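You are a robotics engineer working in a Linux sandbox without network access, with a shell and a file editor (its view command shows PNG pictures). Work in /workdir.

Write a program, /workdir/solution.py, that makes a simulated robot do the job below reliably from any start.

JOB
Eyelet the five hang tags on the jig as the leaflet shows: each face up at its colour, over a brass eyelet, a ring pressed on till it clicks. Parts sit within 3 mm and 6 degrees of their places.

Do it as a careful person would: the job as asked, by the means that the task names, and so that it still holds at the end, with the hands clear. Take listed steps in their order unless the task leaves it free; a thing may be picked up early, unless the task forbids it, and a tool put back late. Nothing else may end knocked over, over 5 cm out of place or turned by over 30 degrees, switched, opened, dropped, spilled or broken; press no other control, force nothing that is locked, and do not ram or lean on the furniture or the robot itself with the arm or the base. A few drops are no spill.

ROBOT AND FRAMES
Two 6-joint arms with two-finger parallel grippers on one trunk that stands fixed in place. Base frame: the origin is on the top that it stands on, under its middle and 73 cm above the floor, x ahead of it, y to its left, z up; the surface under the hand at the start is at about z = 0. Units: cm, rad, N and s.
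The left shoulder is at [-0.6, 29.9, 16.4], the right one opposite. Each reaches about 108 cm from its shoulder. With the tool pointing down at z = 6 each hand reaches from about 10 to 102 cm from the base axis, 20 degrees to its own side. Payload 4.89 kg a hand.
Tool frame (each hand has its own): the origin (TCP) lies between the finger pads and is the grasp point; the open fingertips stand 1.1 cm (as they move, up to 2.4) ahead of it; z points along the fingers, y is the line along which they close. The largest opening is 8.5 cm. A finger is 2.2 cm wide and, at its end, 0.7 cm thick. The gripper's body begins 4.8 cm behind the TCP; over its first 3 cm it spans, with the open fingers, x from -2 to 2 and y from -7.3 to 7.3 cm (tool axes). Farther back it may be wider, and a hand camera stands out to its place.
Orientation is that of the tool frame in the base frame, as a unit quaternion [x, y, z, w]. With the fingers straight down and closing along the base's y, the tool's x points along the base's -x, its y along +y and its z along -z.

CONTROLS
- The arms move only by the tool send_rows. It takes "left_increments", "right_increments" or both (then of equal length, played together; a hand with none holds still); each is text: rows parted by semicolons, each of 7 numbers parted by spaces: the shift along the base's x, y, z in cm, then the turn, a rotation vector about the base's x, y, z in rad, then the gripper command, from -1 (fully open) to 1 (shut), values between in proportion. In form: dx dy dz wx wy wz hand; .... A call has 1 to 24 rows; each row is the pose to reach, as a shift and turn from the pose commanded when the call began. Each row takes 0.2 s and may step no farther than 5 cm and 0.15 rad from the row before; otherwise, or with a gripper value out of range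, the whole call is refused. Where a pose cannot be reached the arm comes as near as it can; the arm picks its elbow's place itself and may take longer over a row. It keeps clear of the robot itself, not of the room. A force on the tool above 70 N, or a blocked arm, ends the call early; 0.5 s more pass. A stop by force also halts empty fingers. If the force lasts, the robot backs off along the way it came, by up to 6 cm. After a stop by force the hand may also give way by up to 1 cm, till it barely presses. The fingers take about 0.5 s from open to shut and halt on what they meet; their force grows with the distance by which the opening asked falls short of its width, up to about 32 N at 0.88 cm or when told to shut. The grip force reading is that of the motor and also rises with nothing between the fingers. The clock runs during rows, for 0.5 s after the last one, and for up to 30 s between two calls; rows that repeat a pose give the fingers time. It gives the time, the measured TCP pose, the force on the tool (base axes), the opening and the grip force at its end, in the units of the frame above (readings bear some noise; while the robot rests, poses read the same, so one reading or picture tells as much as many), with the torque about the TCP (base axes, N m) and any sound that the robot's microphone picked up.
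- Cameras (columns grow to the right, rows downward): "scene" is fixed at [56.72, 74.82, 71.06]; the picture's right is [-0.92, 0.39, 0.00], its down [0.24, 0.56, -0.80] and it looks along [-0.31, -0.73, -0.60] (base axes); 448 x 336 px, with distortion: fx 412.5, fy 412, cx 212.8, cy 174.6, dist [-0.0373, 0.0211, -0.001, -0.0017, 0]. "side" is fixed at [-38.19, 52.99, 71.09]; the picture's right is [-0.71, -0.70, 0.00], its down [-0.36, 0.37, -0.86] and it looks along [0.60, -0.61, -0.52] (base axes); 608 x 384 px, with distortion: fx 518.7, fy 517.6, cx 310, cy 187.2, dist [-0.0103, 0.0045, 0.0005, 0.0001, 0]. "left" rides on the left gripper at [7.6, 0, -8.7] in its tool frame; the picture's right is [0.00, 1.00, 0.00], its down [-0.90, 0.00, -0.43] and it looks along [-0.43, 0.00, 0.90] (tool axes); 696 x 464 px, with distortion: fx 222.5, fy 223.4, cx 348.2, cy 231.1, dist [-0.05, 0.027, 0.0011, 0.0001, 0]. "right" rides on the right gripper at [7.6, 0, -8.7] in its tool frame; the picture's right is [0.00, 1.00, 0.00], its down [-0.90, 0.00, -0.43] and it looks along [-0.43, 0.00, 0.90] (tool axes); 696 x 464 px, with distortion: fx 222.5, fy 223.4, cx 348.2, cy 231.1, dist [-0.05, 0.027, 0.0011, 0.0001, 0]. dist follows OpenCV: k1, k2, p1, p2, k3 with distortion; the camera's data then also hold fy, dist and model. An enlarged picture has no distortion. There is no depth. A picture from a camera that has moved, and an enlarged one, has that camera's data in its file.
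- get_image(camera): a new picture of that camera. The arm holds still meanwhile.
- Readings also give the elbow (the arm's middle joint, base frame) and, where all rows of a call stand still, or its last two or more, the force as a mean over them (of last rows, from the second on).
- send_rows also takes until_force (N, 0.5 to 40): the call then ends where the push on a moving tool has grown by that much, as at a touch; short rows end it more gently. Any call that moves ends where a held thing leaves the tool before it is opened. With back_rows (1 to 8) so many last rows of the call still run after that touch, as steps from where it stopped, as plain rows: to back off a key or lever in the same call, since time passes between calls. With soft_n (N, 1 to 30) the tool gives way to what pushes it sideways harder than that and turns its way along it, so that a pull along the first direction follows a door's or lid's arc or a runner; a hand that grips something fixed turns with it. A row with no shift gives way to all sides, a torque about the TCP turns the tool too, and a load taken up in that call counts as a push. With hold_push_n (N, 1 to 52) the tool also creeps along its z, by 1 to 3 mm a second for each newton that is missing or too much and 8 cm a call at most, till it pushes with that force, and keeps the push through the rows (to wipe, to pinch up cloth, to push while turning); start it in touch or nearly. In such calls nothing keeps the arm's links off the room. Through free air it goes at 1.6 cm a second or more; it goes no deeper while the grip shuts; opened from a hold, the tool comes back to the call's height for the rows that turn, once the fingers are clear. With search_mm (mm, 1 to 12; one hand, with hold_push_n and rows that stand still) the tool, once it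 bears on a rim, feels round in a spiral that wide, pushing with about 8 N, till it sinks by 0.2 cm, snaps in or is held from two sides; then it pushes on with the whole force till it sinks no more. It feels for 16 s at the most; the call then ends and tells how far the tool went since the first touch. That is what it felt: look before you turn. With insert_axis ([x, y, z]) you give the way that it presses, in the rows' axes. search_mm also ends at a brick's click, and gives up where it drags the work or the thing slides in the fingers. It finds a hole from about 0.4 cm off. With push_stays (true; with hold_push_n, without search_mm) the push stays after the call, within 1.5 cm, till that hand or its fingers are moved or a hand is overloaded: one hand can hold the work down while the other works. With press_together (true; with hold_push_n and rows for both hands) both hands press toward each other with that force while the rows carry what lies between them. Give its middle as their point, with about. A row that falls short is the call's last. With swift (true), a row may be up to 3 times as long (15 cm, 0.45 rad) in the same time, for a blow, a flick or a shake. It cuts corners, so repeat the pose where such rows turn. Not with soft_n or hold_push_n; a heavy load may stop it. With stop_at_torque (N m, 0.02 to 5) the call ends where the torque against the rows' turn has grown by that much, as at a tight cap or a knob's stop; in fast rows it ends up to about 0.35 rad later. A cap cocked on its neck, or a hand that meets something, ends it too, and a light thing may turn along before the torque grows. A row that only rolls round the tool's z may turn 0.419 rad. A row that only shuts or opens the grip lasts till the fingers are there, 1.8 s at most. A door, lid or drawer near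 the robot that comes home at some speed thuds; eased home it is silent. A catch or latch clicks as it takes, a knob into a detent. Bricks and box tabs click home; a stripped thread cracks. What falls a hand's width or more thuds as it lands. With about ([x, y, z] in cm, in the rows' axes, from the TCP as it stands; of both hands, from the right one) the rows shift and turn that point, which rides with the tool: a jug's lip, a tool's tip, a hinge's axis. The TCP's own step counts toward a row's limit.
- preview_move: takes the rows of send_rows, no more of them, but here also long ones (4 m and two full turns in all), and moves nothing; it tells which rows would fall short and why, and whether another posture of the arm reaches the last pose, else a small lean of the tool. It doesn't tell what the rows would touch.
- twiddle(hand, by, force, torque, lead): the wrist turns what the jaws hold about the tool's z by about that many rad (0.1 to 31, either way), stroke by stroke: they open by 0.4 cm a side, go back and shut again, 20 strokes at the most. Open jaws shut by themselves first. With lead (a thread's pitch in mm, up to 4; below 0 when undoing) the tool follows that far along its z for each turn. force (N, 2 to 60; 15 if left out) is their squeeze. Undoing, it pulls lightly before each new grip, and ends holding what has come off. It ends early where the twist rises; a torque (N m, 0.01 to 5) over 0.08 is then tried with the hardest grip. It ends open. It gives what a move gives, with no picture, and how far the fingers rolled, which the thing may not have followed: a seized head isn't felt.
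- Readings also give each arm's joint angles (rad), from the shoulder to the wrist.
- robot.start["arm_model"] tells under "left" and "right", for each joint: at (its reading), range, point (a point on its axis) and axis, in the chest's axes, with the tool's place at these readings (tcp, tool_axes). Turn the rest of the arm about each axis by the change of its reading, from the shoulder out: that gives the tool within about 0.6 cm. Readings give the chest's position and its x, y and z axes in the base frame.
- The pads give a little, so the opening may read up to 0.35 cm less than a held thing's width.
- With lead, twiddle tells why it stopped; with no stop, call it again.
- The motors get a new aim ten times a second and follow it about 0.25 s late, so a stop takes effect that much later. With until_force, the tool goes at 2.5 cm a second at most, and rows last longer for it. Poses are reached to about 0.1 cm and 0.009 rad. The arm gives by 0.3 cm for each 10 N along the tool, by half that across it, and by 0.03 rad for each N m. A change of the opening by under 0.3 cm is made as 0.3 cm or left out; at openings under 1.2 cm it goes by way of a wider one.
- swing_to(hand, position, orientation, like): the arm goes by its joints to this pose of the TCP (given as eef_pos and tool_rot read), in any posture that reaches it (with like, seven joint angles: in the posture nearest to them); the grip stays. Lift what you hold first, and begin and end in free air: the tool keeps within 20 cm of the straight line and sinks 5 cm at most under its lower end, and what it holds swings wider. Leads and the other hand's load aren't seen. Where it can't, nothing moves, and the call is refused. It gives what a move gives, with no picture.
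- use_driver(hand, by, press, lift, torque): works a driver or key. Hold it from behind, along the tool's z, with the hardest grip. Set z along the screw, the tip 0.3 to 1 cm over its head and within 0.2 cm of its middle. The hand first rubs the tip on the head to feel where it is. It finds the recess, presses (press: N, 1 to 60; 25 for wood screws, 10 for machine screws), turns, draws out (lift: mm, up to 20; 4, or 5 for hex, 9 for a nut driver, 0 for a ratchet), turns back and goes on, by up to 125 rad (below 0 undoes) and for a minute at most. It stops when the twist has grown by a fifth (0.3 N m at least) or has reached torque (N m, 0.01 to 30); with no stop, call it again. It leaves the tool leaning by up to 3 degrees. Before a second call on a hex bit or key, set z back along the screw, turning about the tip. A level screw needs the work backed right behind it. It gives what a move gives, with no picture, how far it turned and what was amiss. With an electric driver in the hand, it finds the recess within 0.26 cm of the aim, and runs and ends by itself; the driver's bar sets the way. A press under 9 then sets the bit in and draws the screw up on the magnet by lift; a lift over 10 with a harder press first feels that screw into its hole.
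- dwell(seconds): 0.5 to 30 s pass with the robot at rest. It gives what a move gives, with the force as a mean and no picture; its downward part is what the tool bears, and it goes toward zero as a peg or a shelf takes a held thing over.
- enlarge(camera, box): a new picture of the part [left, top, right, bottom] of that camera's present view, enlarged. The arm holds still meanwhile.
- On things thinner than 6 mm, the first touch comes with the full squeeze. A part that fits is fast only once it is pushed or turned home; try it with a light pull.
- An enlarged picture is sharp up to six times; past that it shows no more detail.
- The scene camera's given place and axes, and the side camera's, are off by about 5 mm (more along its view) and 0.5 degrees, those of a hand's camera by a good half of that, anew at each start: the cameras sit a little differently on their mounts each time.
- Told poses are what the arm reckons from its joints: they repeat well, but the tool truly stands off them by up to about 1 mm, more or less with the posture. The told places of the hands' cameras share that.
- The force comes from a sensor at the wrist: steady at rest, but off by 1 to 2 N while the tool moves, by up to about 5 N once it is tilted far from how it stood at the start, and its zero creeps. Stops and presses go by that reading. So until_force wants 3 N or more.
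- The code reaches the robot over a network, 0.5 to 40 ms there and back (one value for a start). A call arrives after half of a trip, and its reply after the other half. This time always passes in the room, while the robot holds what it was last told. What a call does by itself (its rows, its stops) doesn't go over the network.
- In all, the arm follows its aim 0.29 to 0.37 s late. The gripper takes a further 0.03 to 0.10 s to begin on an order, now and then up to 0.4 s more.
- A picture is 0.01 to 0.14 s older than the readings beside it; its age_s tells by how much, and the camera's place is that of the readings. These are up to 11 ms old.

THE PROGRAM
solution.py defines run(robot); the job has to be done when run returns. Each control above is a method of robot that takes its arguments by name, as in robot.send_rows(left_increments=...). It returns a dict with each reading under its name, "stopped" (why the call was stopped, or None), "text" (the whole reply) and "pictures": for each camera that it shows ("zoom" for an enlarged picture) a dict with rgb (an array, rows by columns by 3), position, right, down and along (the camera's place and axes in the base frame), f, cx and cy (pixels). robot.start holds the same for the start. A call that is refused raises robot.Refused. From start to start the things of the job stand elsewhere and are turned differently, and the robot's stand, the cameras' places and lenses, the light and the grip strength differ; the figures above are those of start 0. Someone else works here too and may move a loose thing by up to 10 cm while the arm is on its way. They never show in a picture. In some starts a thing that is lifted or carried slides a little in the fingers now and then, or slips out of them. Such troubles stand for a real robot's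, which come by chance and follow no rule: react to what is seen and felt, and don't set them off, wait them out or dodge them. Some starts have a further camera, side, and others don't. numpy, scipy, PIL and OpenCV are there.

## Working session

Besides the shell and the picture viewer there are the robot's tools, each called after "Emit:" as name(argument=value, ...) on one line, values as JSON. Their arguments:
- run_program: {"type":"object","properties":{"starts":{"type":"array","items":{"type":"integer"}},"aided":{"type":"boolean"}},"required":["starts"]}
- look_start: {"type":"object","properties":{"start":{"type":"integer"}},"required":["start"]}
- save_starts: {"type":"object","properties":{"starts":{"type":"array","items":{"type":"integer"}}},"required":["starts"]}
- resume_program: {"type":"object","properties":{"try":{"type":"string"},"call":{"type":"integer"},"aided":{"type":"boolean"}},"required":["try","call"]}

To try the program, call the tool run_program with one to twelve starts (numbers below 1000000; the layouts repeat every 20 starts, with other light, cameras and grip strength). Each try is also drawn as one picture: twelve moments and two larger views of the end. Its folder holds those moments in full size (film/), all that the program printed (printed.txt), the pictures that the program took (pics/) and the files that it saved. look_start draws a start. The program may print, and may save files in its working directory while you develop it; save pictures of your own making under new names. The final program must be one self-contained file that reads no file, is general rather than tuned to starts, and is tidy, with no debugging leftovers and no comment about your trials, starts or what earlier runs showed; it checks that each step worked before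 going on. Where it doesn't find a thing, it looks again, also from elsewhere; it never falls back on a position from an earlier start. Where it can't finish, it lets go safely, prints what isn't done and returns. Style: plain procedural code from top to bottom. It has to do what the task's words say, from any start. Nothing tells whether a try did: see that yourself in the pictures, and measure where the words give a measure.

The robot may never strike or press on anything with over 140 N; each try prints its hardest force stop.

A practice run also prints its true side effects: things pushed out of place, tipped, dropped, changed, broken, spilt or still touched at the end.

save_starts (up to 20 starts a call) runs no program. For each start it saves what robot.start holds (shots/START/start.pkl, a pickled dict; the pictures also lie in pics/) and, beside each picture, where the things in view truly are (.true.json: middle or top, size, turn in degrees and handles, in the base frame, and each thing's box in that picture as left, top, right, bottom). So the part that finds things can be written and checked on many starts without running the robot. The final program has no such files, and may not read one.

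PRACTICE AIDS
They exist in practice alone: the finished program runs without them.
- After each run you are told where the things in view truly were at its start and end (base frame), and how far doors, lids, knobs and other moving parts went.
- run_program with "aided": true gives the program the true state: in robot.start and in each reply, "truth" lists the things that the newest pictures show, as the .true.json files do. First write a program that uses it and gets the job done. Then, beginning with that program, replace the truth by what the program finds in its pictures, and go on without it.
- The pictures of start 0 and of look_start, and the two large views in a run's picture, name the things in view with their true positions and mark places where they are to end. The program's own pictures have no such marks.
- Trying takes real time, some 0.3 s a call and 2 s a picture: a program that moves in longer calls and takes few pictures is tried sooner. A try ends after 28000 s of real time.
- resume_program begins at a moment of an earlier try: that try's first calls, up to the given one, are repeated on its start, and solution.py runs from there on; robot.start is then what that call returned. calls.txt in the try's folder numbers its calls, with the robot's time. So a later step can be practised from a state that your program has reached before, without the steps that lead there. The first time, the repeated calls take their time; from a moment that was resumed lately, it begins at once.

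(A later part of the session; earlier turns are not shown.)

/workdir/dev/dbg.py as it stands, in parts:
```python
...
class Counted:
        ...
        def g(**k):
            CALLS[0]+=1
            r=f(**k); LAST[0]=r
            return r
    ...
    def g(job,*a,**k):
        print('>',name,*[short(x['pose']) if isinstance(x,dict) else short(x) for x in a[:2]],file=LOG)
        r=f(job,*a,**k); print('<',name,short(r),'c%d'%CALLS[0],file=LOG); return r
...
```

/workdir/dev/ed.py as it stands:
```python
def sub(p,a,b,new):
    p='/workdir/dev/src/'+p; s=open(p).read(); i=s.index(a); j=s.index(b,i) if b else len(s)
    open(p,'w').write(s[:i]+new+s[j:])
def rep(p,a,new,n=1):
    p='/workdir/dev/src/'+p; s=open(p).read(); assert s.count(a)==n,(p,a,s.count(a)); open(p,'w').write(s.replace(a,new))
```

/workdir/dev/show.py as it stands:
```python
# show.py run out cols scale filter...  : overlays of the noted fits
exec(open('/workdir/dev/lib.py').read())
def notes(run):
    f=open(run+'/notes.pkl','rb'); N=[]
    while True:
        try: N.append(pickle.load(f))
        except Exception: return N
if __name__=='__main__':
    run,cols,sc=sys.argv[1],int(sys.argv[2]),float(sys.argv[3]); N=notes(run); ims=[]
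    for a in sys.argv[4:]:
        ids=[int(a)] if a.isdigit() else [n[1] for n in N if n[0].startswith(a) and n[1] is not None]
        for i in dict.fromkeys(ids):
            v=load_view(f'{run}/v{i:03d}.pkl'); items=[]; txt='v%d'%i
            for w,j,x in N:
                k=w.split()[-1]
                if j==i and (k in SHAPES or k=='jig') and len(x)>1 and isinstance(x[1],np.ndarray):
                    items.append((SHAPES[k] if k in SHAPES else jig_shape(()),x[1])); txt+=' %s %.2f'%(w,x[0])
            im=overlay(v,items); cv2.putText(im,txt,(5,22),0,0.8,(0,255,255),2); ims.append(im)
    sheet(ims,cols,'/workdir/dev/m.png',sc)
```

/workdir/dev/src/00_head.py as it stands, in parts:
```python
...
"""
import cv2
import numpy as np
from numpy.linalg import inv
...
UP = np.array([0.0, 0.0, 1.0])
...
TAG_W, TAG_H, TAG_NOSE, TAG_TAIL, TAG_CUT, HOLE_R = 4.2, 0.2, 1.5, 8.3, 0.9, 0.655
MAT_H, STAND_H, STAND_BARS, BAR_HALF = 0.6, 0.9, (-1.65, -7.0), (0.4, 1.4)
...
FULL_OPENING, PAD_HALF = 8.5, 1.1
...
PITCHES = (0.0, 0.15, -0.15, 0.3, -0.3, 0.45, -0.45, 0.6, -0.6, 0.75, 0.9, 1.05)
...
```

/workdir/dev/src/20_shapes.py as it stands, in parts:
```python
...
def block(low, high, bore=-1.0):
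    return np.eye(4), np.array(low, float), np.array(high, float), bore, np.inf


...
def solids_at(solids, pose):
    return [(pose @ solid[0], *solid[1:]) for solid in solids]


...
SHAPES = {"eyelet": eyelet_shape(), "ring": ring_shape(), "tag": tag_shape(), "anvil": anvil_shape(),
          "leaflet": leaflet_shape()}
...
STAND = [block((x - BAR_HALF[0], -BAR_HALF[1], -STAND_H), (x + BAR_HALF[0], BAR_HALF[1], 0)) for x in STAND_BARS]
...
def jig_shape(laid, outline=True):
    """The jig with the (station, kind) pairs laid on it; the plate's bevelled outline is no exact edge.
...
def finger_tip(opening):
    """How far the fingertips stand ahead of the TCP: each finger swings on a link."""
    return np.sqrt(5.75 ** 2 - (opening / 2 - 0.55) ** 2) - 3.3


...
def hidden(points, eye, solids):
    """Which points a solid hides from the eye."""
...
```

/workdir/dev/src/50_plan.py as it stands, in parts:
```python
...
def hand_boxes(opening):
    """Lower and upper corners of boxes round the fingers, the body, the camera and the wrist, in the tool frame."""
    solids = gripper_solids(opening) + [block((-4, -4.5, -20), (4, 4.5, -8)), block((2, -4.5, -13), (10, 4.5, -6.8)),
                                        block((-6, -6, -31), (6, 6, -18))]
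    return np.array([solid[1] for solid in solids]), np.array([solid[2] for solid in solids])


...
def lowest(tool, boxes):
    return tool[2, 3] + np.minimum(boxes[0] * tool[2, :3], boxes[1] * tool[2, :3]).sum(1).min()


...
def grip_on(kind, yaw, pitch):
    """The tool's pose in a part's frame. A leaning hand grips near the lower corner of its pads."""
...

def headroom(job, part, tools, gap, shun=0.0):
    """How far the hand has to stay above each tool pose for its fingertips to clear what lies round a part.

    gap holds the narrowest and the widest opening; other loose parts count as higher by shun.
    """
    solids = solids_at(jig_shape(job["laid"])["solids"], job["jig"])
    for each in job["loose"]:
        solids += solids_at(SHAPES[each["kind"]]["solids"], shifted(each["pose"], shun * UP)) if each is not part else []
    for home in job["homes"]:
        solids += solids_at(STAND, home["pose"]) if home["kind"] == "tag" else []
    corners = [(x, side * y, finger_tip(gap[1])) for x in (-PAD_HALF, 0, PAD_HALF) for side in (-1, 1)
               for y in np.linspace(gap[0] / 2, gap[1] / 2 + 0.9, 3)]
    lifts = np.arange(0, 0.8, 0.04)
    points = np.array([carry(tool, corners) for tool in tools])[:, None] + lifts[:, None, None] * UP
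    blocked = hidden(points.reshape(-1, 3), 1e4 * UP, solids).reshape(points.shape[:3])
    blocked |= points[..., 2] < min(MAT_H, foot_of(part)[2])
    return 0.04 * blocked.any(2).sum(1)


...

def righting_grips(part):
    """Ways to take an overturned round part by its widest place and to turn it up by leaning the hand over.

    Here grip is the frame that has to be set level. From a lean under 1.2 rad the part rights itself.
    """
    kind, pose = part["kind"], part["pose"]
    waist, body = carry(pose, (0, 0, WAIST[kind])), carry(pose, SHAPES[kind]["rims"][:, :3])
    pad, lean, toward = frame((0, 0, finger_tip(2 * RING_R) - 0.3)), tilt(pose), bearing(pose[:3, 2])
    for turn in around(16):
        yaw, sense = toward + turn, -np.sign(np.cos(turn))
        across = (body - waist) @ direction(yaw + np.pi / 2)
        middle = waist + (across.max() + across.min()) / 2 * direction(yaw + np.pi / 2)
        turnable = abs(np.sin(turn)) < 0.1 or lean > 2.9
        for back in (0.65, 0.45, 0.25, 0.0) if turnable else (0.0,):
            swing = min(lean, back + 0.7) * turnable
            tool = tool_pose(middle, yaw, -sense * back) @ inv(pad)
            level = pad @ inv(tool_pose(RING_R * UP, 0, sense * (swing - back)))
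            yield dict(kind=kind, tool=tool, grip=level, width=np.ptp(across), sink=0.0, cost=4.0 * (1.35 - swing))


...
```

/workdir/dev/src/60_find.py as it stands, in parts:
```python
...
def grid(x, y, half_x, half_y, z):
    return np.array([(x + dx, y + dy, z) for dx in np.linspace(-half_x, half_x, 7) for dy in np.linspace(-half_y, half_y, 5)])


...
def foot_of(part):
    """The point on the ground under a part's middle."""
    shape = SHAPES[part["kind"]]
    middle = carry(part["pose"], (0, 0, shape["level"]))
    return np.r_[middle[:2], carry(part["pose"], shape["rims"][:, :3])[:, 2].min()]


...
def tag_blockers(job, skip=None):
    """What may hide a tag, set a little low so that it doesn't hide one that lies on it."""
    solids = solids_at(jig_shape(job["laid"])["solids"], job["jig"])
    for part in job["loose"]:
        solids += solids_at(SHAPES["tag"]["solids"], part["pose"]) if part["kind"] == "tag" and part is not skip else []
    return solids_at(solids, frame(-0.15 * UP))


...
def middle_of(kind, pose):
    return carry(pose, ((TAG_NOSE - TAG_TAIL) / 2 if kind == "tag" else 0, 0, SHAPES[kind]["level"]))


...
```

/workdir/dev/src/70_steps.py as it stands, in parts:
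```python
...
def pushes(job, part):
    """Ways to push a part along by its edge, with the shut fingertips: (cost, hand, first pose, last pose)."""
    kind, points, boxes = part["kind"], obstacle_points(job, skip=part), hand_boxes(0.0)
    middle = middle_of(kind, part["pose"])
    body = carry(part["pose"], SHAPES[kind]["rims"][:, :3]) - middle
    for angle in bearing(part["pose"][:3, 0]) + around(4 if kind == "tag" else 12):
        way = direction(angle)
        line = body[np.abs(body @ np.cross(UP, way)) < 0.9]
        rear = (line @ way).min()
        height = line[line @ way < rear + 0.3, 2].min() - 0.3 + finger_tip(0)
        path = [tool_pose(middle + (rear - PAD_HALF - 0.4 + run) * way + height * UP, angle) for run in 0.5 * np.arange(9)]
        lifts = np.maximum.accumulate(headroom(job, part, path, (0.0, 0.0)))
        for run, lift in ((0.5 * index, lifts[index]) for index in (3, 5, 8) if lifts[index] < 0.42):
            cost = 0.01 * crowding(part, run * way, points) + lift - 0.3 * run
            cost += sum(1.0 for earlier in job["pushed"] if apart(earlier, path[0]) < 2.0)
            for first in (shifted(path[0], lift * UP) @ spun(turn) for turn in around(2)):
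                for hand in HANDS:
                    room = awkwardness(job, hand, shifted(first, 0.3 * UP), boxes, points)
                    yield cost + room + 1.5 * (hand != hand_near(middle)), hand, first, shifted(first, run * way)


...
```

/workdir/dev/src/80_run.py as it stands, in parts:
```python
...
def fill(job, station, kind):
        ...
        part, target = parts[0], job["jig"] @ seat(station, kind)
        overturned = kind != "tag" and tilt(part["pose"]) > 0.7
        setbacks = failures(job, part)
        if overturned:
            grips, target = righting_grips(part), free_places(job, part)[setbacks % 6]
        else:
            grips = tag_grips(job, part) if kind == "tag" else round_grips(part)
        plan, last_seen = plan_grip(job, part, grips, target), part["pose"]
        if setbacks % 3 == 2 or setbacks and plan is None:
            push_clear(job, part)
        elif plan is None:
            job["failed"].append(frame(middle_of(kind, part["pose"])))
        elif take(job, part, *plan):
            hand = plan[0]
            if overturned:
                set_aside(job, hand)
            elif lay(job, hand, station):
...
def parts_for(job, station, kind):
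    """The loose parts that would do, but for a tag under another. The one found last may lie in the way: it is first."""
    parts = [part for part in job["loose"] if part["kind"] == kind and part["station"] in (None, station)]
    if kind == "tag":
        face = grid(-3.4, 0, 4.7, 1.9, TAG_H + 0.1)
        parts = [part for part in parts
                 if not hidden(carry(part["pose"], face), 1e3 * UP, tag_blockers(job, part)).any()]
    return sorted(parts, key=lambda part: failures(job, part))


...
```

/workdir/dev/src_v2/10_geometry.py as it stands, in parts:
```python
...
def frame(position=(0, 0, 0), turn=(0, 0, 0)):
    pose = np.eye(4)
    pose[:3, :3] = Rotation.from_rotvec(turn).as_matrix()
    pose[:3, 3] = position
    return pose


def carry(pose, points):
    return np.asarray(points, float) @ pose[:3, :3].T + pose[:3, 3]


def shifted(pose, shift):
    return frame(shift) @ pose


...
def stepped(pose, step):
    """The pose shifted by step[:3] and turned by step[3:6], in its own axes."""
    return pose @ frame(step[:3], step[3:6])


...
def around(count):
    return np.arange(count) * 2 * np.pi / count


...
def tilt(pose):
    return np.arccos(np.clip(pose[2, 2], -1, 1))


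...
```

```bash
cd /workdir; for s in 206 209 215; do echo; echo == $s; python3 dev/story.py 023_start$s tag | sed -E 's/(\[look v[0-9]+\] ){3,}/[looks..] /g; s/v[0-9]+=\.[0-4][0-9] //g' | cut -c1-1700; done; grep -n "70 N\|above 70\|force on the tool is\|too high" runs/023_start209/log.txt | head -3 | cut -c1-250
```

```text
== 206

0 tag: v056=.95(27.2 28.4 1.52 t0.01) sink0.00 take:T@c204 DROP[26.7 32.8 1.7] [look v057] v058=.96(30.0 33.7 1.79 t0.25) v059=.90(30.0 33.7 1.74 t0.23) sink0.32 take:T@c220 DROP[37.2 29.8 1.8] [look v060] v061=.73(39.1 26.9 1.60 t0.22) SHIFTED4 [looks..] v065=.63(39.7 28.1 -0.09 t0.32) [look v066] [look v068] v069=.65(40.2 28.1 1.51 t0.00) [look v070] [look v071] v073=.51(50.6 1.6 4.10 t0.43) v074=.51(28.8 -8.0 2.73 t0.27) [look v075] v076=.54(18.3 2.2 1.50 t0.38) v077=.59(20.4 -8.8 2.58 t0.68) v078=.52(18.3 -2.2 1.45 t0.38) v080=.52(18.3 -1.2 1.47 t0.41) [look v081] [look v082] [look v086] [look v089] v091=.52(45.5 -22.0 3.82 t0.11) [look v094] [look v101] [look v102] v103=.90(39.0 27.0 1.68 t0.00) take:F@c315 [look v104] v105=.80(40.2 28.2 1.50 t0.02) PUSH_CLEAR [look v106] v107=.87(37.5 30.3 1.56 t0.13) SHIFTED4 [look v108] v109=.85(39.4 31.4 1.04 t0.20) PUSH_CLEAR [look v110] v111=.90(36.9 31.5 1.38 t0.10) v112=.94(36.9 31.5 1.48 t0.10) sink0.00 take:T@c358 lay:T@c368 
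1 tag: v116=.98(40.2 20.9 1.50 t0.00) sink0.00 take:T@c377 DROP[26.8 21.9 1.7] [look v117] v118=.88(29.7 20.1 1.68 t0.03) v119=.97(29.7 20.0 1.70 t0.00) sink0.56 take:T@c393 DROP[24.7 18.9 1.7] [look v120] v121=.94(27.6 17.7 1.36 t0.31) PUSH_CLEAR [look v122] v123=.97(27.1 17.7 1.40 t0.31) PUSH_CLEAR [look v124] v125=.93(30.6 18.3 1.33 t0.32) SHIFTED3 [look v126] v127=.91(30.4 21.6 1.46 t0.03) PUSH_CLEAR [look v128] v129=.93(34.2 18.4 1.23 t0.26) SHIFTED3 [look v130] v131=.94(31.3 21.9 1.08 t0.09) v132=.97(34.1 18.5 1.19 t0.26) sink0.64 take:F@c450 [look v133] v134=.96(34.3 18.1 1.18 t0.24) SHIFTED3 [look v135] v136=.94(31.1 23.0 1.02 t0.11) PUSH_CLEAR [look v137] v138=.97(34.3 17.5 1.23 t0.25) v139=.96(34.3 17.5 1.12 t0.26) sink0.68 SLIP@c481 take:T@c481 lay:F@c481 [look v140] v141=.91(34.3 17.4 0.86 t0.11) v142=.91(34.3 17.4 0.85 t0.11) sink0.68 take:F@c495 [look v143] v144=.91(34.3 17.4 0.88 t0.11) v145=.96(34.2 17.4 0.83 t0.12) sink0.48 take:F@c506 [look v146] v147=.90(34.3 17.4 0.90 t0.11) PUSH_CLEAR [look v148] v149=.94(30.8 17.6 1.03 t0.17) PUSH_CLEAR [look v150] v151=.91(34.3 17.4 0.81 t0.11) v152=.96(34.3 17.4 0.85 t0.12) sink0.52 take:T@c541 lay:T@c552 
2 tag: v157=.92(27.2 35.5 1.52 t0.00) sink0.00 take:T@c561 DROP[36.3 32.4 1.5] [look v158] v159=.85(38.8 30.1 1.48 t0.13) SHIFTED4 [look v160] [look v163] [look v164] v165=.77(29.7 13.4 1.04 t0.54) v166=.90(38.8 30.0 1.62 t0.15) sink0.00 take:F@c591 [look v167] v168=.84(38.4 29.8 1.53 t0.14) v169=.92(38.4 29.8 1.64 t0.15) sink0.00 take:T@c604 DROP[36.7 30.6 1.8] [look v170] v171=.91(39.9 29.5 1.66 t0.20) v172=.92(39.9 29.5 1.72 t0.20) sink0.24 take:F@c621 [look v173] [look v175] v176=.93(40.0 30.0 1.63 t0.21) PUSH_CLEAR [look v177] v178=.88(40.3 31.2 1.21 t0.17) v179=.93(40.3 31.2 1.27 t0.16) sink0.48 take:T@c652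 lay:T@c663 
3 tag: v184=.94(31.1 23.0 0.83 t0.14) sink0.00 take:T@c672 DROP[26.9 12.6 2. ] [look v185] v186=.95(31.2 17.0 1.48 t0.43) SHIFTED4 [look v187] [look v189] v190=.83(39.1 31.6 1.35 t0.13) PUSH_CLEAR [look v191] v192=.87(28.1 17.5 1.04 t0.21) PUSH_CLEAR [look v193] v194=.89(27.9 17.5 1.05 t0.20) PUSH_CLEAR [look v195] v196=.90(28.2 17.5 1.03 t0.20) PUSH_CLEAR [look v197] v198=.88(26.6 17.5 0.92 t0.14) PUSH_CLEAR [look v199] v200=.90(26.6 17.5 0.91 t0.14) PUSH_CLEAR [look v201] v202=.86(25.0 17.4 0.87 t0.11) PUSH_CLEAR [look v203] v204=.91(24.4 17.4 0.66 t0.02) PUSH_CLEAR [look v205] v206=.93(24.4 17.4 0.65 t0.02) PUSH_CLEAR [look v207] v208=.90(20.9 17.4 0.64 t0.02) v209=.94(20.9 17.4 0.60 t0.00) sink0.52 SLIP@c787 take:T@c787 lay:F@c787 [look v210] v211=.94(20.8 17.3 0.60 t0.01) 
4 tag: v212=.96(39.4 32.0 0.85 t0.13) sink0.00 take:T@c800 DROP[15.5 15.6 0.8] [look v213] v214=.95(17.8 14.8 2.08 t0.23) v215=.95(17.7 14.8 2.15 t0.24) sink0.00 take:T@c816 lay:T@c827 
3 tag: [looks..] v226=.89(20.9 17.3 0.65 t0.02) 
3 tag: [looks..] v233=.90(20.8 17.3 0.68 t0.01)

== 209

0 tag: v058=.93(32.2 18.4 1.55 t0.01) sink0.00 take:T@c208 DROP[38.9 20.9 1.7] [look v059] v060=.89(41.7 19.1 1.87 t0.19) v061=.91(41.8 19.1 1.94 t0.20) sink0.48 take:T@c224 DROP[42.2 13.7 1.7] [look v062] v063=.83(45.5 12.7 1.82 t0.02) PUSH_CLEAR [look v064] v065=.83(42.1 13.8 1.76 t0.02) SHIFTED1 [look v066] v067=.88(44.7 11.2 1.54 t0.00) PUSH_CLEAR [look v068] v069=.84(38.9 13.9 1.97 t0.16) SHIFTED3 [look v070] v071=.76(31.6 10.5 1.29 t0.01) v072=.89(38.9 13.8 2.04 t0.15) sink0.00 take:T@c270 lay:T@c281 
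1 tag: v077=.95(44.7 11.3 1.61 t0.01) sink0.00 take:T@c290 DROP[31.9 17.1 1.8] [look v078] v079=.91(35.2 16.5 0.89 t0.15) v080=.96(35.2 16.5 0.91 t0.16) sink0.00 take:T@c306 DROP[27.1 10.9 1.5] [look v081] v082=.94(30.1 12.4 1.80 t0.01) v083=.94(30.1 12.5 1.76 t0.01) sink0.60 take:F@c323 [look v084] v085=.93(30.4 11.6 1.81 t0.01) SHIFTED3 [looks..] [looks..] v103=.92(30.4 11.7 1.78 t0.01) sink0.00 take:T@c409 grip!v105=.57 thread!0.458 lay:T@c420 
2 tag: v108=.91(32.2 25.6 1.54 t0.01) sink0.00 take:T@c429 DROP[40.8 17.1 1.7] [look v109] v110=.89(31.9 9.7 1.70 t0.02) v111=.90(44.0 18.3 1.73 t0.03) PUSH_CLEAR [look v112] v113=.85(44.0 21.1 1.37 t0.24) SHIFTED4 [look v114] [look v117] [looks..] [look v123] [looks..] [look v129] [look v134] [look v135] v136=.61(37.8 -22.3 2.39 t0.49) [look v139] v141=.51(37.3 -22.6 4.35 t0.28) [look v147] [look v148] v149=.87(44.1 21.1 1.30 t0.22) sink0.28 take:F@c541 [look v150] v151=.85(44.0 20.8 1.24 t0.26) [look v153] v154=.88(46.0 21.9 0.67 t0.00) PUSH_CLEAR [look v155] v156=.82(44.0 21.9 0.91 t0.02) PUSH_CLEAR [look v157] v158=.83(42.8 21.9 0.84 t0.02) PUSH_CLEAR [look v159] v160=.82(43.3 21.8 0.78 t0.04) PUSH_CLEAR [look v161] v162=.85(43.3 25.4 0.78 t0.05) PUSH_CLEAR [look v163] v164=.85(43.3 26.1 0.66 t0.03) PUSH_CLEAR [look v165] v166=.76(39.8 25.9 1.29 t0.12) v167=.70(39.3 26.1 1.47 t0.27) take:F@c622 PUSH_CLEAR [look v168] v169=.79(39.7 29.8 0.41 t0.26) PUSH_CLEAR [look v170] v171=.84(39.7 29.8 0.45 t0.25) v172=.89(39.7 29.7 0.44 t0.21) sink0.60 take:F@c655 [look v173] v174=.84(39.7 29.8 0.44 t0.25) v175=.91(39.7 29.7 0.42 t0.21) sink0.52 take:F@c667 
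3 tag: v176=.95(31.9 9.7 1.54 t0.01) sink0.00 take:T@c676 DROP[42.8 22.1 0.9] [look v177] v178=.76(39.7 29.8 0.42 t0.26) v179=.90(44.6 19.3 1.57 t0.12) v180=.89(44.6 19.3 1.65 t0.12) sink0.24 take:T@c693 lay:T@c704 
4 tag: PUSH_CLEAR [look v185] v186=.84(42.6 21.9 0.59 t0.02) v187=.94(42.5 21.9 0.67 t0.01) sink0.56 take:T@c725 DROP[40.8 15.9 1.7] [look v188] v189=.95(42.9 13.2 1.56 t0.01) v190=.96(42.8 13.2 1.56 t0.01) sink0.00 take:T@c741 lay:T@c752 
2 tag: [look v195] v196=.85(39.7 29.7 0.34 t0.23) PUSH_CLEAR [look v197] v198=.83(36.2 30.2 0.27 t0.22) v199=.83(36.2 30.1 0.41 t0.20) sink0.56 take:F@c780 [look v200] v201=.84(36.2 30.1 0.37 t0.23) PUSH_CLEAR [look v202] v203=.83(32.7 30.5 0.25 t0.20) PUSH_CLEAR [look v204] v205=.53(29.2 30.5 1.28 t0.88) v206=.84(29.1 30.8 0.20 t0.19) v207=.85(29.1 30.8 0.32 t0.16) sink0.52 take:F@c817 [look v208] v209=.83(29.2 30.8 0.25 t0.19) PUSH_CLEAR [look v210] v211=.81(27.2 31.0 0.21 t0.18) PUSH_CLEAR [look v212] v213=.82(26.2 31.1 0.21 t0.18) v214=.79(26.1 31.0 0.34 t0.14) sink0.64 take:F@c871 [look v215] v216=.84(26.2 31.4 -0.05 t0.03) v217=.92(26.2 31.4 -0.00 t0.02) sink0.60 take:F@c883 [look v218] v219=.84(26.2 31.4 -0.04 t0.03) PUSH_CLEAR v220=.91(26.2 31.4 0.00 t0.02) sink0.60 take:F@c903 [look v221] v222=.84(26.2 31.5 -0.14 t0.03) v223=.93(26.2 31.4 -0.03 t0.01) sink0.56 take:F@c925 [look v224] v225=.84(26.2 31.5 -0.17 t0.03) PUSH_CLEAR v226=.89(26.2 31.4 -0.02 t0.00) sink0.48 take:F@c954 
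2 tag: [look v227] v228=.90(26.2 31.4 0.20 t0.02) v229=.92(26.2 31.4 -0.03 t0.01) sink0.36 take:F@c969 [look v230] v231=.85(26.2 31.4 -0.04 t0.03) PUSH_CLEAR v232=.92(26.2 31.4 0.00 t0.02) sink0.60 take:F@c985 [look v233] v234=.85(26.2 31.5 -0.04 t0.03) v235=.92(26.2 31.5 -0.04 t0.01) sink0.60 take:F@c997 [look v236] v237=.85(26.2 31.5 -0.17 t0.03) PUSH_CLEAR v238=.89(26.1 31.4 -0.00 t0.00) sink0.52 take:F@c1022 [look v239] v240=.85(26.2 31.5 -0.04 t0.04) v241=.92(26.2 31.4 0.00 t0.01) sink0.60 take:F@c1037 [look v242] v243=.84(26.2 31.5 -0.18 t0.03) PUSH_CLEAR v244=.90(26.1 31.4 -0.00 t0.01) sink0.48 take:F@c1062 [look v245] v246=.85(26.2 31.4 -0.03 t0.03) v247=.92(26.2 31.4 0.00 t0.02) sink0.60 take:F@c1077 [look v248] v249=.85(26.2 31.4 -0.04 t0.03) PUSH_CLEAR v250=.91(26.2 31.4 0.01 t0.01) sink0.60 take:F@c1093 [look v251] v252=.85(26.2 31.4 -0.04 t0.03) v253=.90(26.2 31.4 0.01 t0.02) sink0.60 take:F@c1105 [look v254] v255=.84(26.2 31.5 -0.19 t0.03) PUSH_CLEAR

== 215

0 tag: v057=.97(27.2 23.3 1.47 t0.00) sink0.00 take:T@c201 DROP[38.8 15.9 1.6] [look v058] v059=.84(41.6 13.8 1.57 t0.02) PUSH_CLEAR [look v060] v061=.89(43.6 16.6 0.95 t0.16) SHIFTED4 SHIFTED1 [look v062] v063=.93(40.4 24.6 1.53 t0.01) [looks..] v067=.50(50.1 -7.8 3.74 t0.42) [looks..] v071=.85(41.9 18.2 0.93 t0.19) PUSH_CLEAR PUSH_CLEAR PUSH_CLEAR PUSH_CLEAR PUSH_CLEAR PUSH_CLEAR PUSH_CLEAR PUSH_CLEAR PUSH_CLEAR PUSH_CLEAR PUSH_CLEAR 
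1 tag: 
2 tag: v072=.90(27.2 30.4 1.50 t0.00) sink0.00 take:T@c262 DROP[40.5 18.5 1.5] [look v073] v074=.88(43.6 19.9 0.93 t0.17) PUSH_CLEAR PUSH_CLEAR PUSH_CLEAR PUSH_CLEAR PUSH_CLEAR PUSH_CLEAR PUSH_CLEAR PUSH_CLEAR PUSH_CLEAR PUSH_CLEAR PUSH_CLEAR PUSH_CLEAR PUSH_CLEAR 
3 tag: v075=.96(27.2 15.8 1.51 t0.01) sink0.00 take:T@c278 DROP[43.7 20.6 1.7] [look v076] v077=.90(46.6 22.5 0.84 t0.14) v078=.90(46.6 22.5 0.86 t0.14) sink0.40 take:T@c294 lay:T@c306 
4 tag: PUSH_CLEAR [look v083] v084=.90(37.1 24.6 1.47 t0.02) SHIFTED0 [looks..] [looks..] PUSH_CLEAR [look v103] v104=.93(40.6 25.5 1.49 t0.01) SHIFTED1 [looks..] v110=.59(43.6 16.9 1.24 t0.14) [look v111] v112=.55(49.9 -8.1 3.82 t0.43) [looks..] [look v119] [look v120] [look v125] [look v126] v129=.98(40.6 25.5 1.51 t0.00) sink0.00 take:T@c475 DROP[40.5 21.5 1.7] [look v130] v131=.93(43.8 20.3 1.11 t0.17) v132=.75(43.7 16.6 0.98 t0.19) SHIFTED2 [look v133] v134=.66(43.7 16.6 0.97 t0.15) [look v135] v136=.64(43.7 16.6 0.85 t0.15) [look v137] [look v139] [look v140] [look v143] v144=.57(43.7 16.4 1.38 t0.27) v145=.53(49.9 -8.1 3.84 t0.42) [look v146] v147=.54(41.9 14.2 4.02 t0.41) [looks..] [look v156] [look v157] PUSH_CLEAR [look v158] v159=.88(46.8 19.5 0.84 t0.17) v160=.70(43.8 16.7 1.24 t0.19) [look v161] v162=.61(37.3 18.9 1.18 t0.34) [look v163] v164=.67(43.7 16.7 1.17 t0.20) [look v165] [look v166] v167=.70(37.3 19.0 1.08 t0.43) [look v168] v169=.57(43.4 16.5 1.59 t0.21) [look v171] v173=.52(43.8 16.4 1.43 t0.36) v176=.55(49.8 -8.0 3.98 t0.42) [look v177] [looks..] [look v188] [look v189] v190=.96(46.8 19.5 0.92 t0.14) sink0.68 take:F@c652 [look v191] v192=.95(47.2 19.7 1.02 t0.19) SHIFTED0 [look v195] v196=.64(43.8 16.6 1.39 t0.24) [look v198] v199=.73(43.8 16.6 1.46 t0.19) v200=.60(43.8 16.6 1.58 t0.14) [look v201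] v202=.70(43.8 16.5 1.39 t0.22) [look v203] v204=.68(43.7 16.6 1.51 t0.22) v205=.52(39.5 17.1 0.80 t0.22) [look v206] v207=.69(43.7 16.4 1.49 t0.22) [look v209] [look v213] [looks..] [look v224] [look v225] PUSH_CLEAR [look v228] v229=.92(46.8 18.6 1.03 t0.20) [looks..] [look v242] [looks..] [look v253] [look v254] PUSH_CLEAR [look v258] v259=.91(46.3 17
0 tag: [look v318] v319=.91(43.2 17.3 1.12 t0.17) [looks..] v327=.52(49.9 -8.6 3.84 t0.44) [look v328] [look v329] [look v333] [look v334] [look v336] 
1 tag: [looks..] [look v346] [look v347] [look v351] [look v352] [look v357] 
2 tag: PUSH_CLEAR [look v358] v359=.88(45.8 18.3 0.77 t0.14) [looks..] v365=.53(51.5 -4.1 3.52 t0.39) v366=.53(49.9 -8.6 3.92 t0.42) [looks..] [look v378] [look v379] PUSH_CLEAR [look v382] v383=.90(49.2 17.7 0.77 t0.09) [look v385] [look v386] v387=.64(43.1 18.0 0.85 t0.19) [look v388] v389=.50(42.8 17.6 -0.08 t0.27) v390=.82(45.0 15.8 0.78 t0.15) [look v392] [look v396] v397=.52(44.8 16.1 0.45 t0.23) v398=.83(43.0 18.0 0.27 t0.23) PUSH_CLEAR [look v399] v400=.74(49.6 13.6 0.78 t0.10) PUSH_CLEAR [look v401] [look v402] v403=.77(53.0 14.3 1.23 t0.51) 
0 tag: [look v404] v406=.77(44.9 15.6 0.85 t0.13) v407=.85(43.0 17.7 0.26 t0.21) [looks..] v413=.56(52.0 13.9 1.54 t0.04) v414=.50(51.1 13.9 2.54 t0.06) [looks..] v420=.65(53.0 14.1 0.69 t0.06) v423=.58(51.7 16.7 3.63 t0.11) [look v424] [look v425] v426=.78(44.9 15.7 0.81 t0.13) sink0.52 take:T@c1364 DROP[38.7 19.5 1.1] [look v427] v428=.93(41.8 20.5 1.07 t0.22) v429=.94(53.2 14.1 0.61 t0.00) SHIFTED1 [look v430] v431=.85(43.1 18.1 1.31 t0.32) PUSH_CLEAR PUSH_CLEAR PUSH_CLEAR PUSH_CLEAR PUSH_CLEAR PUSH_CLEAR PUSH_CLEAR PUSH_CLEAR PUSH_CLEAR PUSH_CLEAR PUSH_CLEAR PUSH_CLEAR PUSH_CLEAR 
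1 tag: 
2 tag: PUSH_CLEAR PUSH_CLEAR PUSH_CLEAR PUSH_CLEAR PUSH_CLEAR PUSH_CLEAR PUSH_CLEAR PUSH_CLEAR PUSH_CLEAR PUSH_CLEAR PUSH_CLEAR PUSH_CLEAR PUSH_CLEAR PUSH_CLEAR
570:   c539 t786.8 l n3 [41.13 20.83  2.75] err [ 0.18 -0.02  0.79] F [0.9, 0.0, 0.4] w 2.4 0.4  stopped in row 1 (left hand): the force on the tool passed its limit at 70 N (the readings {'stops so far': '1, the hardest at 70 N'}
571:   c540 t788.3 l n3 [41.31 20.81  3.54] err [-0.09  0.08 -0.26] F [0.4, 0.4, -0.5] w 4.96 0.0   {'stops so far': '1, the hardest at 70 N'}
572:   c541 t789.8 l n4 [41.21 20.91  7.74] err [-0.01  0.01 -0.03] F [0.4, -0.6, -1.1] w 4.96 0.1   {'stops so far': '1, the hardest at 70 N'}
```

```bash
cd /workdir; sed -n 560,573p runs/023_start209/log.txt | cut -c1-330; grep -n -A8 "^tag v220 " runs/023_start209/log.txt | cut -c1-200; python3 dev/show.py runs/023_start209 3 0.7 148 149 218 220; cp dev/m.png dev/m2.png;  python3 dev/show.py runs/023_start215 3 0.7 58 60 73 130 358 427
```

```text
< survey None c528
   c530 t773.8 r n18 [ 38.07 -43.6   41.3 ] err [-0.01 -0.01 -0.02] F [-0.3, -0.9, -1.1] w 8.48 0.0   
   c531 t776.1 r n8 [ 38. -33.  48.] err [ 0.   -0.02  0.01] F [-0.7, -0.9, -1.0] w 8.48 0.1   
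> take <[44.02 21.1   1.37] [-0.237  0.009  0.086]> left
   c534 t780.0 l n15 [41.14 21.01  8.08] err [-0.04  0.01 -0.01] F [0.7, 0.3, -0.5] w 6.21 0.1   
tag v149 0.873 <[44.07 21.14  1.3 ] [-0.217  0.012  0.085]>
grip plan tag cost 1.42 sink 0.28 part in tool <[-3.    0.08  1.38] [-0.    -3.126 -0.314]>
   c536 t781.3 l n2 [41.17 20.88  5.74] err [ 0.04  0.04 -0.02] F [0.4, -0.2, -0.3] w 5.2 0.0   
   c537 t782.8 l n3 [41.14 20.85  4.24] err [-0.01 -0.05  0.01] F [0.6, 0.1, 0.0] w 5.2 0.0 {'until_force': 6.0}  
   c538 t785.8 l n12 [41.11 20.82  2.74] err [0.05 0.01 0.01] F [-0.3, 0.9, 0.0] w 5.2 0.1 {'until_force': 4.0}  
   c539 t786.8 l n3 [41.13 20.83  2.75] err [ 0.18 -0.02  0.79] F [0.9, 0.0, 0.4] w 2.4 0.4  stopped in row 1 (left hand): the force on the tool passed its limit at 70 N (the readings {'stops so far': '1, the hardest at 70 N'}
   c540 t788.3 l n3 [41.31 20.81  3.54] err [-0.09  0.08 -0.26] F [0.4, 0.4, -0.5] w 4.96 0.0   {'stops so far': '1, the hardest at 70 N'}
   c541 t789.8 l n4 [41.21 20.91  7.74] err [-0.01  0.01 -0.03] F [0.4, -0.6, -1.1] w 4.96 0.1   {'stops so far': '1, the hardest at 70 N'}
< take False c541
982:tag v220 0.919 <[26.19 31.45  0.  ] [-0.016 -0.003  0.025]>
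983-grip plan tag cost 2.65 sink 0.60 part in tool <[-1.36  0.    1.69] [-0.     2.842  0.   ]>
984-   c900 t1345.7 l n2 [26.26 31.52  4.88] err [-0.02  0.   -0.05] F [0.6, -0.4, 0.8] w 5.24 0.0   {'stops so far': '1, the hardest at 70 N'}
985-   c901 t1347.2 l n3 [25.82 31.48  3.45] err [ 0.01 -0.   -0.01] F [1.2, -0.5, 0.4] w 5.24 0.0 {'until_force': 6.0}  {'stops so far': '1, the hardest at 70 N'}
986-   c902 t1349.1 l n11 [25.38 31.45  2.01] err [0.27 0.02 0.84] F [0.9, -0.9, 1.5] w 5.24 0.1 {'until_force': 4.0} stopped in row 7 (left hand): the force on the tool changed by as much as was aske
987-   c903 t1350.6 l n4 [26.84 31.56  7.01] err [0.02 0.01 0.01] F [0.4, -1.0, -0.1] w 5.24 0.1   {'stops so far': '1, the hardest at 70 N'}
988-< take False c903
989-> survey [tag] [26.184 31.452 -0.043]
990-   c905 t1354.1 l n14 [29.58 29.68 17.  ] err [-0.    0.04 -0.03] F [0.5, -0.5, -0.8] w 8.52 0.2   {'stops so far': '1, the hardest at 70 N'}
```

View /workdir/dev/m2.png

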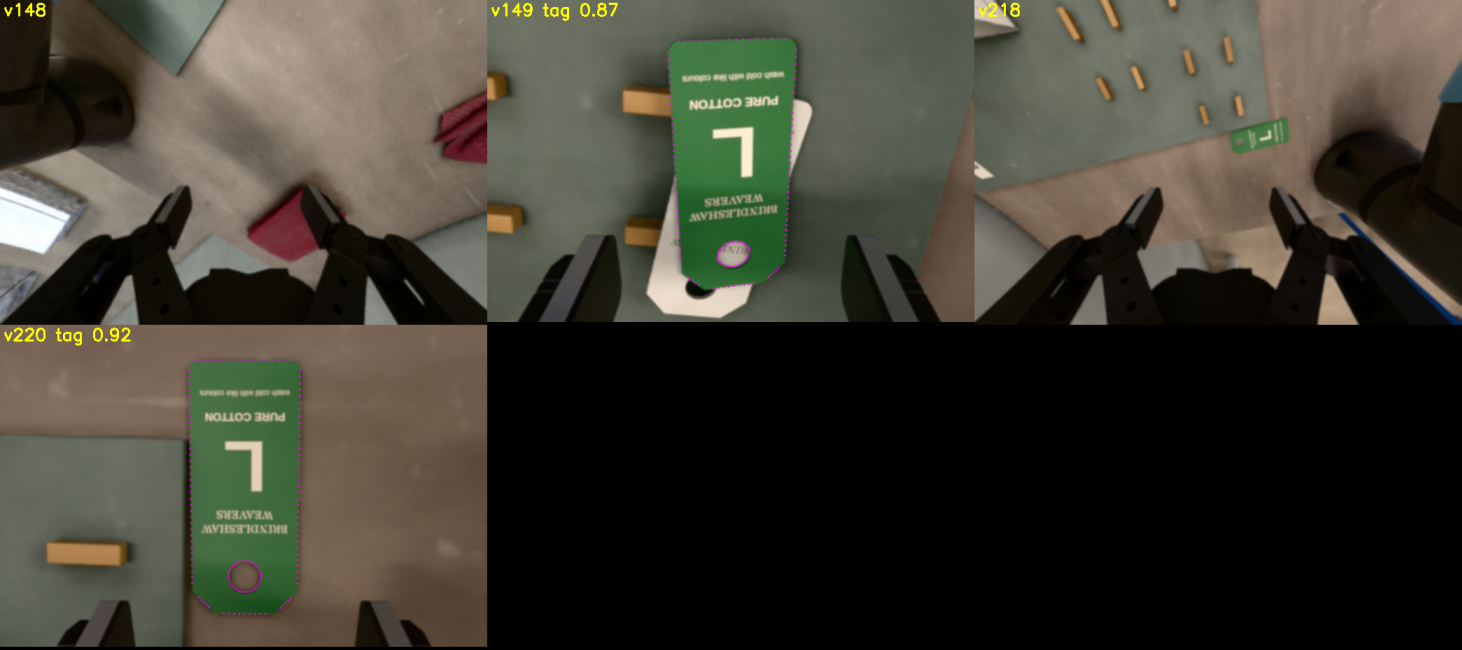

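View /workdir/dev/m.png

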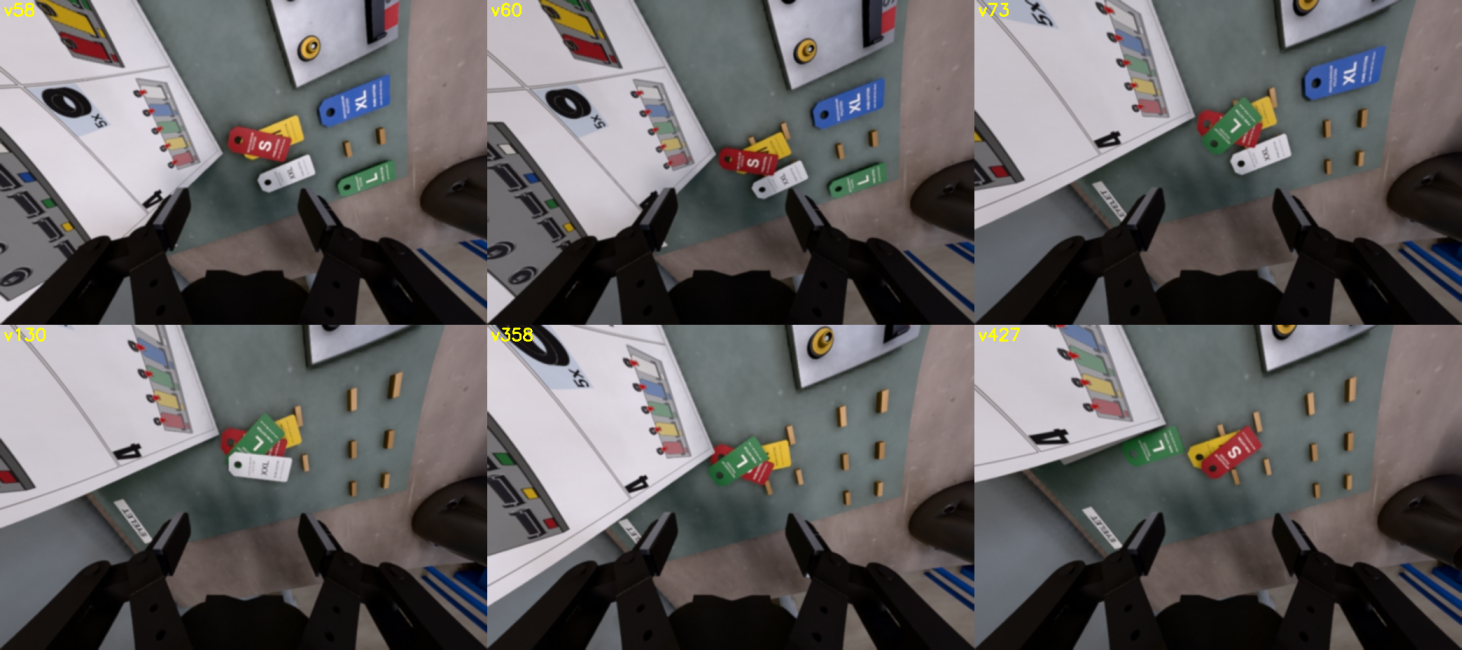

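```bash
cd /workdir; cat > /tmp/e6.py <<'EOF'
exec(open('/workdir/dev/ed.py').read())
sub('50_plan.py','def headroom','def righting_grips','''def loose_solids(job, skip=None):
    return [solid for part in job["loose"] if part is not skip
            for solid in solids_at(SHAPES[part["kind"]]["solids"], part["pose"])]


def firm_solids(job, part):
    """The jig, the tags' stands and the ground on which a part lies."""
    ground = block((-200, -200, -5), (200, 200, min(MAT_H, foot_of(part)[2])))
    stands = [solid for home in job["homes"] if home["kind"] == "tag" for solid in solids_at(STAND, home["pose"])]
    return [ground] + stands + solids_at(jig_shape(job["laid"])["solids"], job["jig"])


def headroom(tools, width, reach, solids):
    """How far the hand has to stay above each tool pose for its fingertips to pass over the solids.

    The fingers shut to width and sweep a strip that ends at reach from the middle.
    """
    tips = [(x, side * y, finger_tip(width)) for x in (-PAD_HALF, 0, PAD_HALF) for side in (-1, 1)
            for y in np.linspace(width / 2 - 0.2, reach, 3)]
    points = np.array([carry(tool, tips) for tool in tools])[:, None] + 0.04 * np.arange(20)[:, None, None] * UP
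    return 0.04 * hidden(points.reshape(-1, 3), 1e4 * UP, solids).reshape(points.shape[:3]).any(2).sum(1)


def tag_grips(job, part):
    """Ways to take a tag by its long edges. Over something else, the hand sinks the last bit only as far as it can."""
    pose, tools, costs, pitches = part["pose"], [], [], []
    slant = np.arcsin(pose[2, 1])
    # The hand may follow a sideways slant only in part, so that the lower finger still gets down beside the tag.
    for skew in (0.0, np.clip(slant / 2, -0.12, 0.12), np.clip(slant, -0.25, 0.25)) if abs(slant) > 0.04 else (0.0,):
        base = stepped(pose, (0, 0, -abs(skew) * TAG_W / 2, -skew, 0, 0))
        for yaw, pitch, back in itertools.product(around(2), PITCHES[:5], range(5)):
            tools.append(base @ shifted(grip_on("tag", yaw, pitch), (-back, 0, 0)))
            costs.append(0.25 * back + 3.5 * abs(pitch) + 3 * abs(skew))
            pitches.append(pitch)
    over_loose = headroom(tools, TAG_W, TAG_W / 2 + 1.3, loose_solids(job, part))
    lifts = np.maximum(over_loose, headroom(tools, TAG_W, TAG_W / 2 + 1.3, firm_solids(job, part)))
    for tool, cost, pitch, lift, over in zip(tools, costs, pitches, lifts, over_loose):
        # A shallow pinch holds only with the pads' corners: their flat ends would ride up on the tag.
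        if lift < 0.7 and (pitch or lift == 0 and tilt(pose) < 0.06):
            # Firm things stop the hand by touch. Another tag would be tipped or dragged, so the hand stays over it.
            floor, top = max(0.0, over - 0.07), lift + 0.2 * (lift > 0)
            yield dict(kind="tag", tool=shifted(tool, top * UP), grip=inv(shifted(tool, floor * UP)) @ pose,
                       width=TAG_W, sink=top - floor, cost=cost + 3 * lift + over)


''')
rep('00_head.py','import cv2\n','import itertools\n\nimport cv2\n')
rep('70_steps.py','''    middle = middle_of(kind, part["pose"])
    body = carry(part["pose"], SHAPES[kind]["rims"][:, :3]) - middle
''','''    middle, solids = middle_of(kind, part["pose"]), firm_solids(job, part) + loose_solids(job, part)
    body = carry(part["pose"], SHAPES[kind]["rims"][:, :3]) - middle
    field = np.array([job["jig"][:3, 3]] + [middle_of(kind, home["pose"]) for home in job["homes"] if home["kind"] == kind])
''')
rep('70_steps.py','headroom(job, part, path, (0.0, 0.0))','headroom(path, 0.0, 0.9, solids)')
rep('70_steps.py','''            cost += sum(1.0 for earlier''','''            # Beyond the jig and the places where such parts were found lie the mat's edges and the leaflet.
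            cost += 0.6 * np.linalg.norm(np.clip(middle + run * way, field.min(0), field.max(0)) - middle - run * way)
            cost += sum(1.0 for earlier''')
rep('80_run.py','if setbacks % 3 == 2 or setbacks and plan is None:','if setbacks % 4 == 3 or setbacks and plan is None:')
rep('60_find.py','''    solids = solids_at(jig_shape(job["laid"])["solids"], job["jig"])
    for part in job["loose"]:
        solids += solids_at(SHAPES["tag"]["solids"], part["pose"]) if part["kind"] == "tag" and part is not skip else []
    return solids_at(solids, frame(-0.15 * UP))
''','''    solids = solids_at(jig_shape(job["laid"])["solids"], job["jig"]) + loose_solids(job, skip)
    return solids_at(solids, frame(-0.15 * UP))
''')
EOF
python3 /tmp/e6.py
cat > /tmp/t.py <<'EOF'
exec(open('/workdir/dev/lib.py').read())
def note(*a): pass
jig=frame((27,0,2.2),(0,0,0.3))
homes=[dict(kind='tag',pose=frame((x,y,1.5)),station=i) for i,(x,y) in enumerate([(27.2,28.4),(40.1,20.9),(27.1,35.5),(27.1,21),(40.1,28.2)])]
job=dict(jig=jig,leaflet=frame((50,0,0.6)),laid={(i,'eyelet') for i in range(5)},homes=homes,loose=[dict(h) for h in homes],failed=[],pushed=[],left=dict(foot=np.array([6.,42,0])),right=dict(foot=np.array([6.,-42,0])))
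for name,i,pose in (('home',0,homes[0]['pose']),('aligned',0,frame((27.3,21.1,1.7))),('on tag',0,frame((28,21.53,1.72),(-.02,-.014,-1.017))),('rolled',1,frame((36.97,19.35,1.58),(-.466,-.155,.632))),('mat',1,frame((42.3,14,0.56),(0,0,-.5)))):
    job['loose']=[dict(h) for h in homes]; part=job['loose'][i]; part['pose']=pose
    t=time.time(); G=sorted(tag_grips(job,part),key=lambda g:g['cost']); t1=time.time()
    print(name,len(G),'%.2fs'%(t1-t),*['(%.2f s%.2f z%.2f)'%(g['cost'],g['sink'],lowest(shifted(g['tool'],-g['sink']*UP),hand_boxes(TAG_W))) for g in G[:8:2]])
    P=sorted(pushes(job,part),key=lambda o:o[0]); print('  pushes %.2fs'%(time.time()-t1),len(P))
    seen=set()
    for c,h,a,b in P:
        k=tuple(np.round(b[:3,3]-a[:3,3],1).tolist())
        if k not in seen and c<np.inf and len(seen)<3: seen.add(k); print('    %.2f'%c,h,a[:3,3]-(0,0,finger_tip(0)),k)
EOF
python3 /tmp/t.py
```

```text
home 50 0.12s (0.00 s0.00 z1.05) (0.25 s0.00 z1.05) (0.50 s0.00 z1.05) (0.53 s0.00 z1.05)
  pushes 0.11s 48
    0.50 left [23.8 24.8  1.2] (0.0, 2.5, 0.0)
    0.51 left [23.8 24.8  1.2] (0.0, 1.5, 0.0)
    0.54 left [23.8 24.8  1.2] (0.0, 4.0, 0.0)
aligned 40 0.12s (2.29 s0.27 z1.62) (2.44 s0.27 z1.66) (2.54 s0.27 z1.62) (2.69 s0.27 z1.66)
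  pushes 0.11s 48
    0.41 left [23.9  24.7   1.72] (0.0, -4.0, 0.0)
    0.64 left [23.9  17.5   1.72] (0.0, 4.0, 0.0)
    1.62 left [23.9  24.7   1.72] (0.0, -2.5, 0.0)
on tag 40 0.13s (1.52 s0.00 z1.15) (2.05 s0.00 z1.15) (2.05 s0.00 z1.12) (2.17 s0.27 z1.21)
  pushes 0.12s 48
    0.57 left [29.58  18.98   1.723] (-2.1, 3.4, 0.0)
    0.71 left [23.148 22.531  1.715] (3.4, 2.1, 0.0)
    1.13 left [29.273 26.319  1.313] (-2.1, -1.3, 0.0)
rolled 0 0.38s
  pushes 0.10s 24
    -0.24 left [36.271 14.621  2.256] (-2.4, 3.2, 0.0)
    -0.20 left [29.08  13.535  0.797] (3.2, 2.4, 0.0)
    -0.17 left [29.08  13.535  0.797] (2.0, 1.5, 0.0)
mat 34 0.11s (1.85 s0.64 z0.11) (1.85 s0.64 z0.11) (2.10 s0.64 z0.11) (2.10 s0.64 z0.11)
  pushes 0.10s 36
    0.68 left [44.933 12.562  0.58 ] (-3.5, 1.9, 0.0)
    0.71 left [44.933 12.562  0.58 ] (-2.2, 1.2, 0.0)
    0.86 left [41.042 18.789  0.58 ] (-1.9, -3.5, 0.0)
```

```bash
cd /workdir; cat > /tmp/e7.py <<'EOF'
exec(open('/workdir/dev/ed.py').read())
rep('80_run.py','''        face = grid(-3.4, 0, 4.7, 1.9, TAG_H + 0.1)
        parts = [part for part in parts
                 if not hidden(carry(part["pose"], face), 1e3 * UP, tag_blockers(job, part)).any()]
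''','''        face = grid(-3.4, 0, 4.7, 1.9, TAG_H + 0.25)
        parts = [part for part in parts if not hidden(carry(part["pose"], face), 1e4 * UP, loose_solids(job, part)).any()]
''')
EOF
python3 /tmp/e7.py; bash dev/build.sh dev/dbg.py dev/drop2.py
```

```text
1745 solution.py
```

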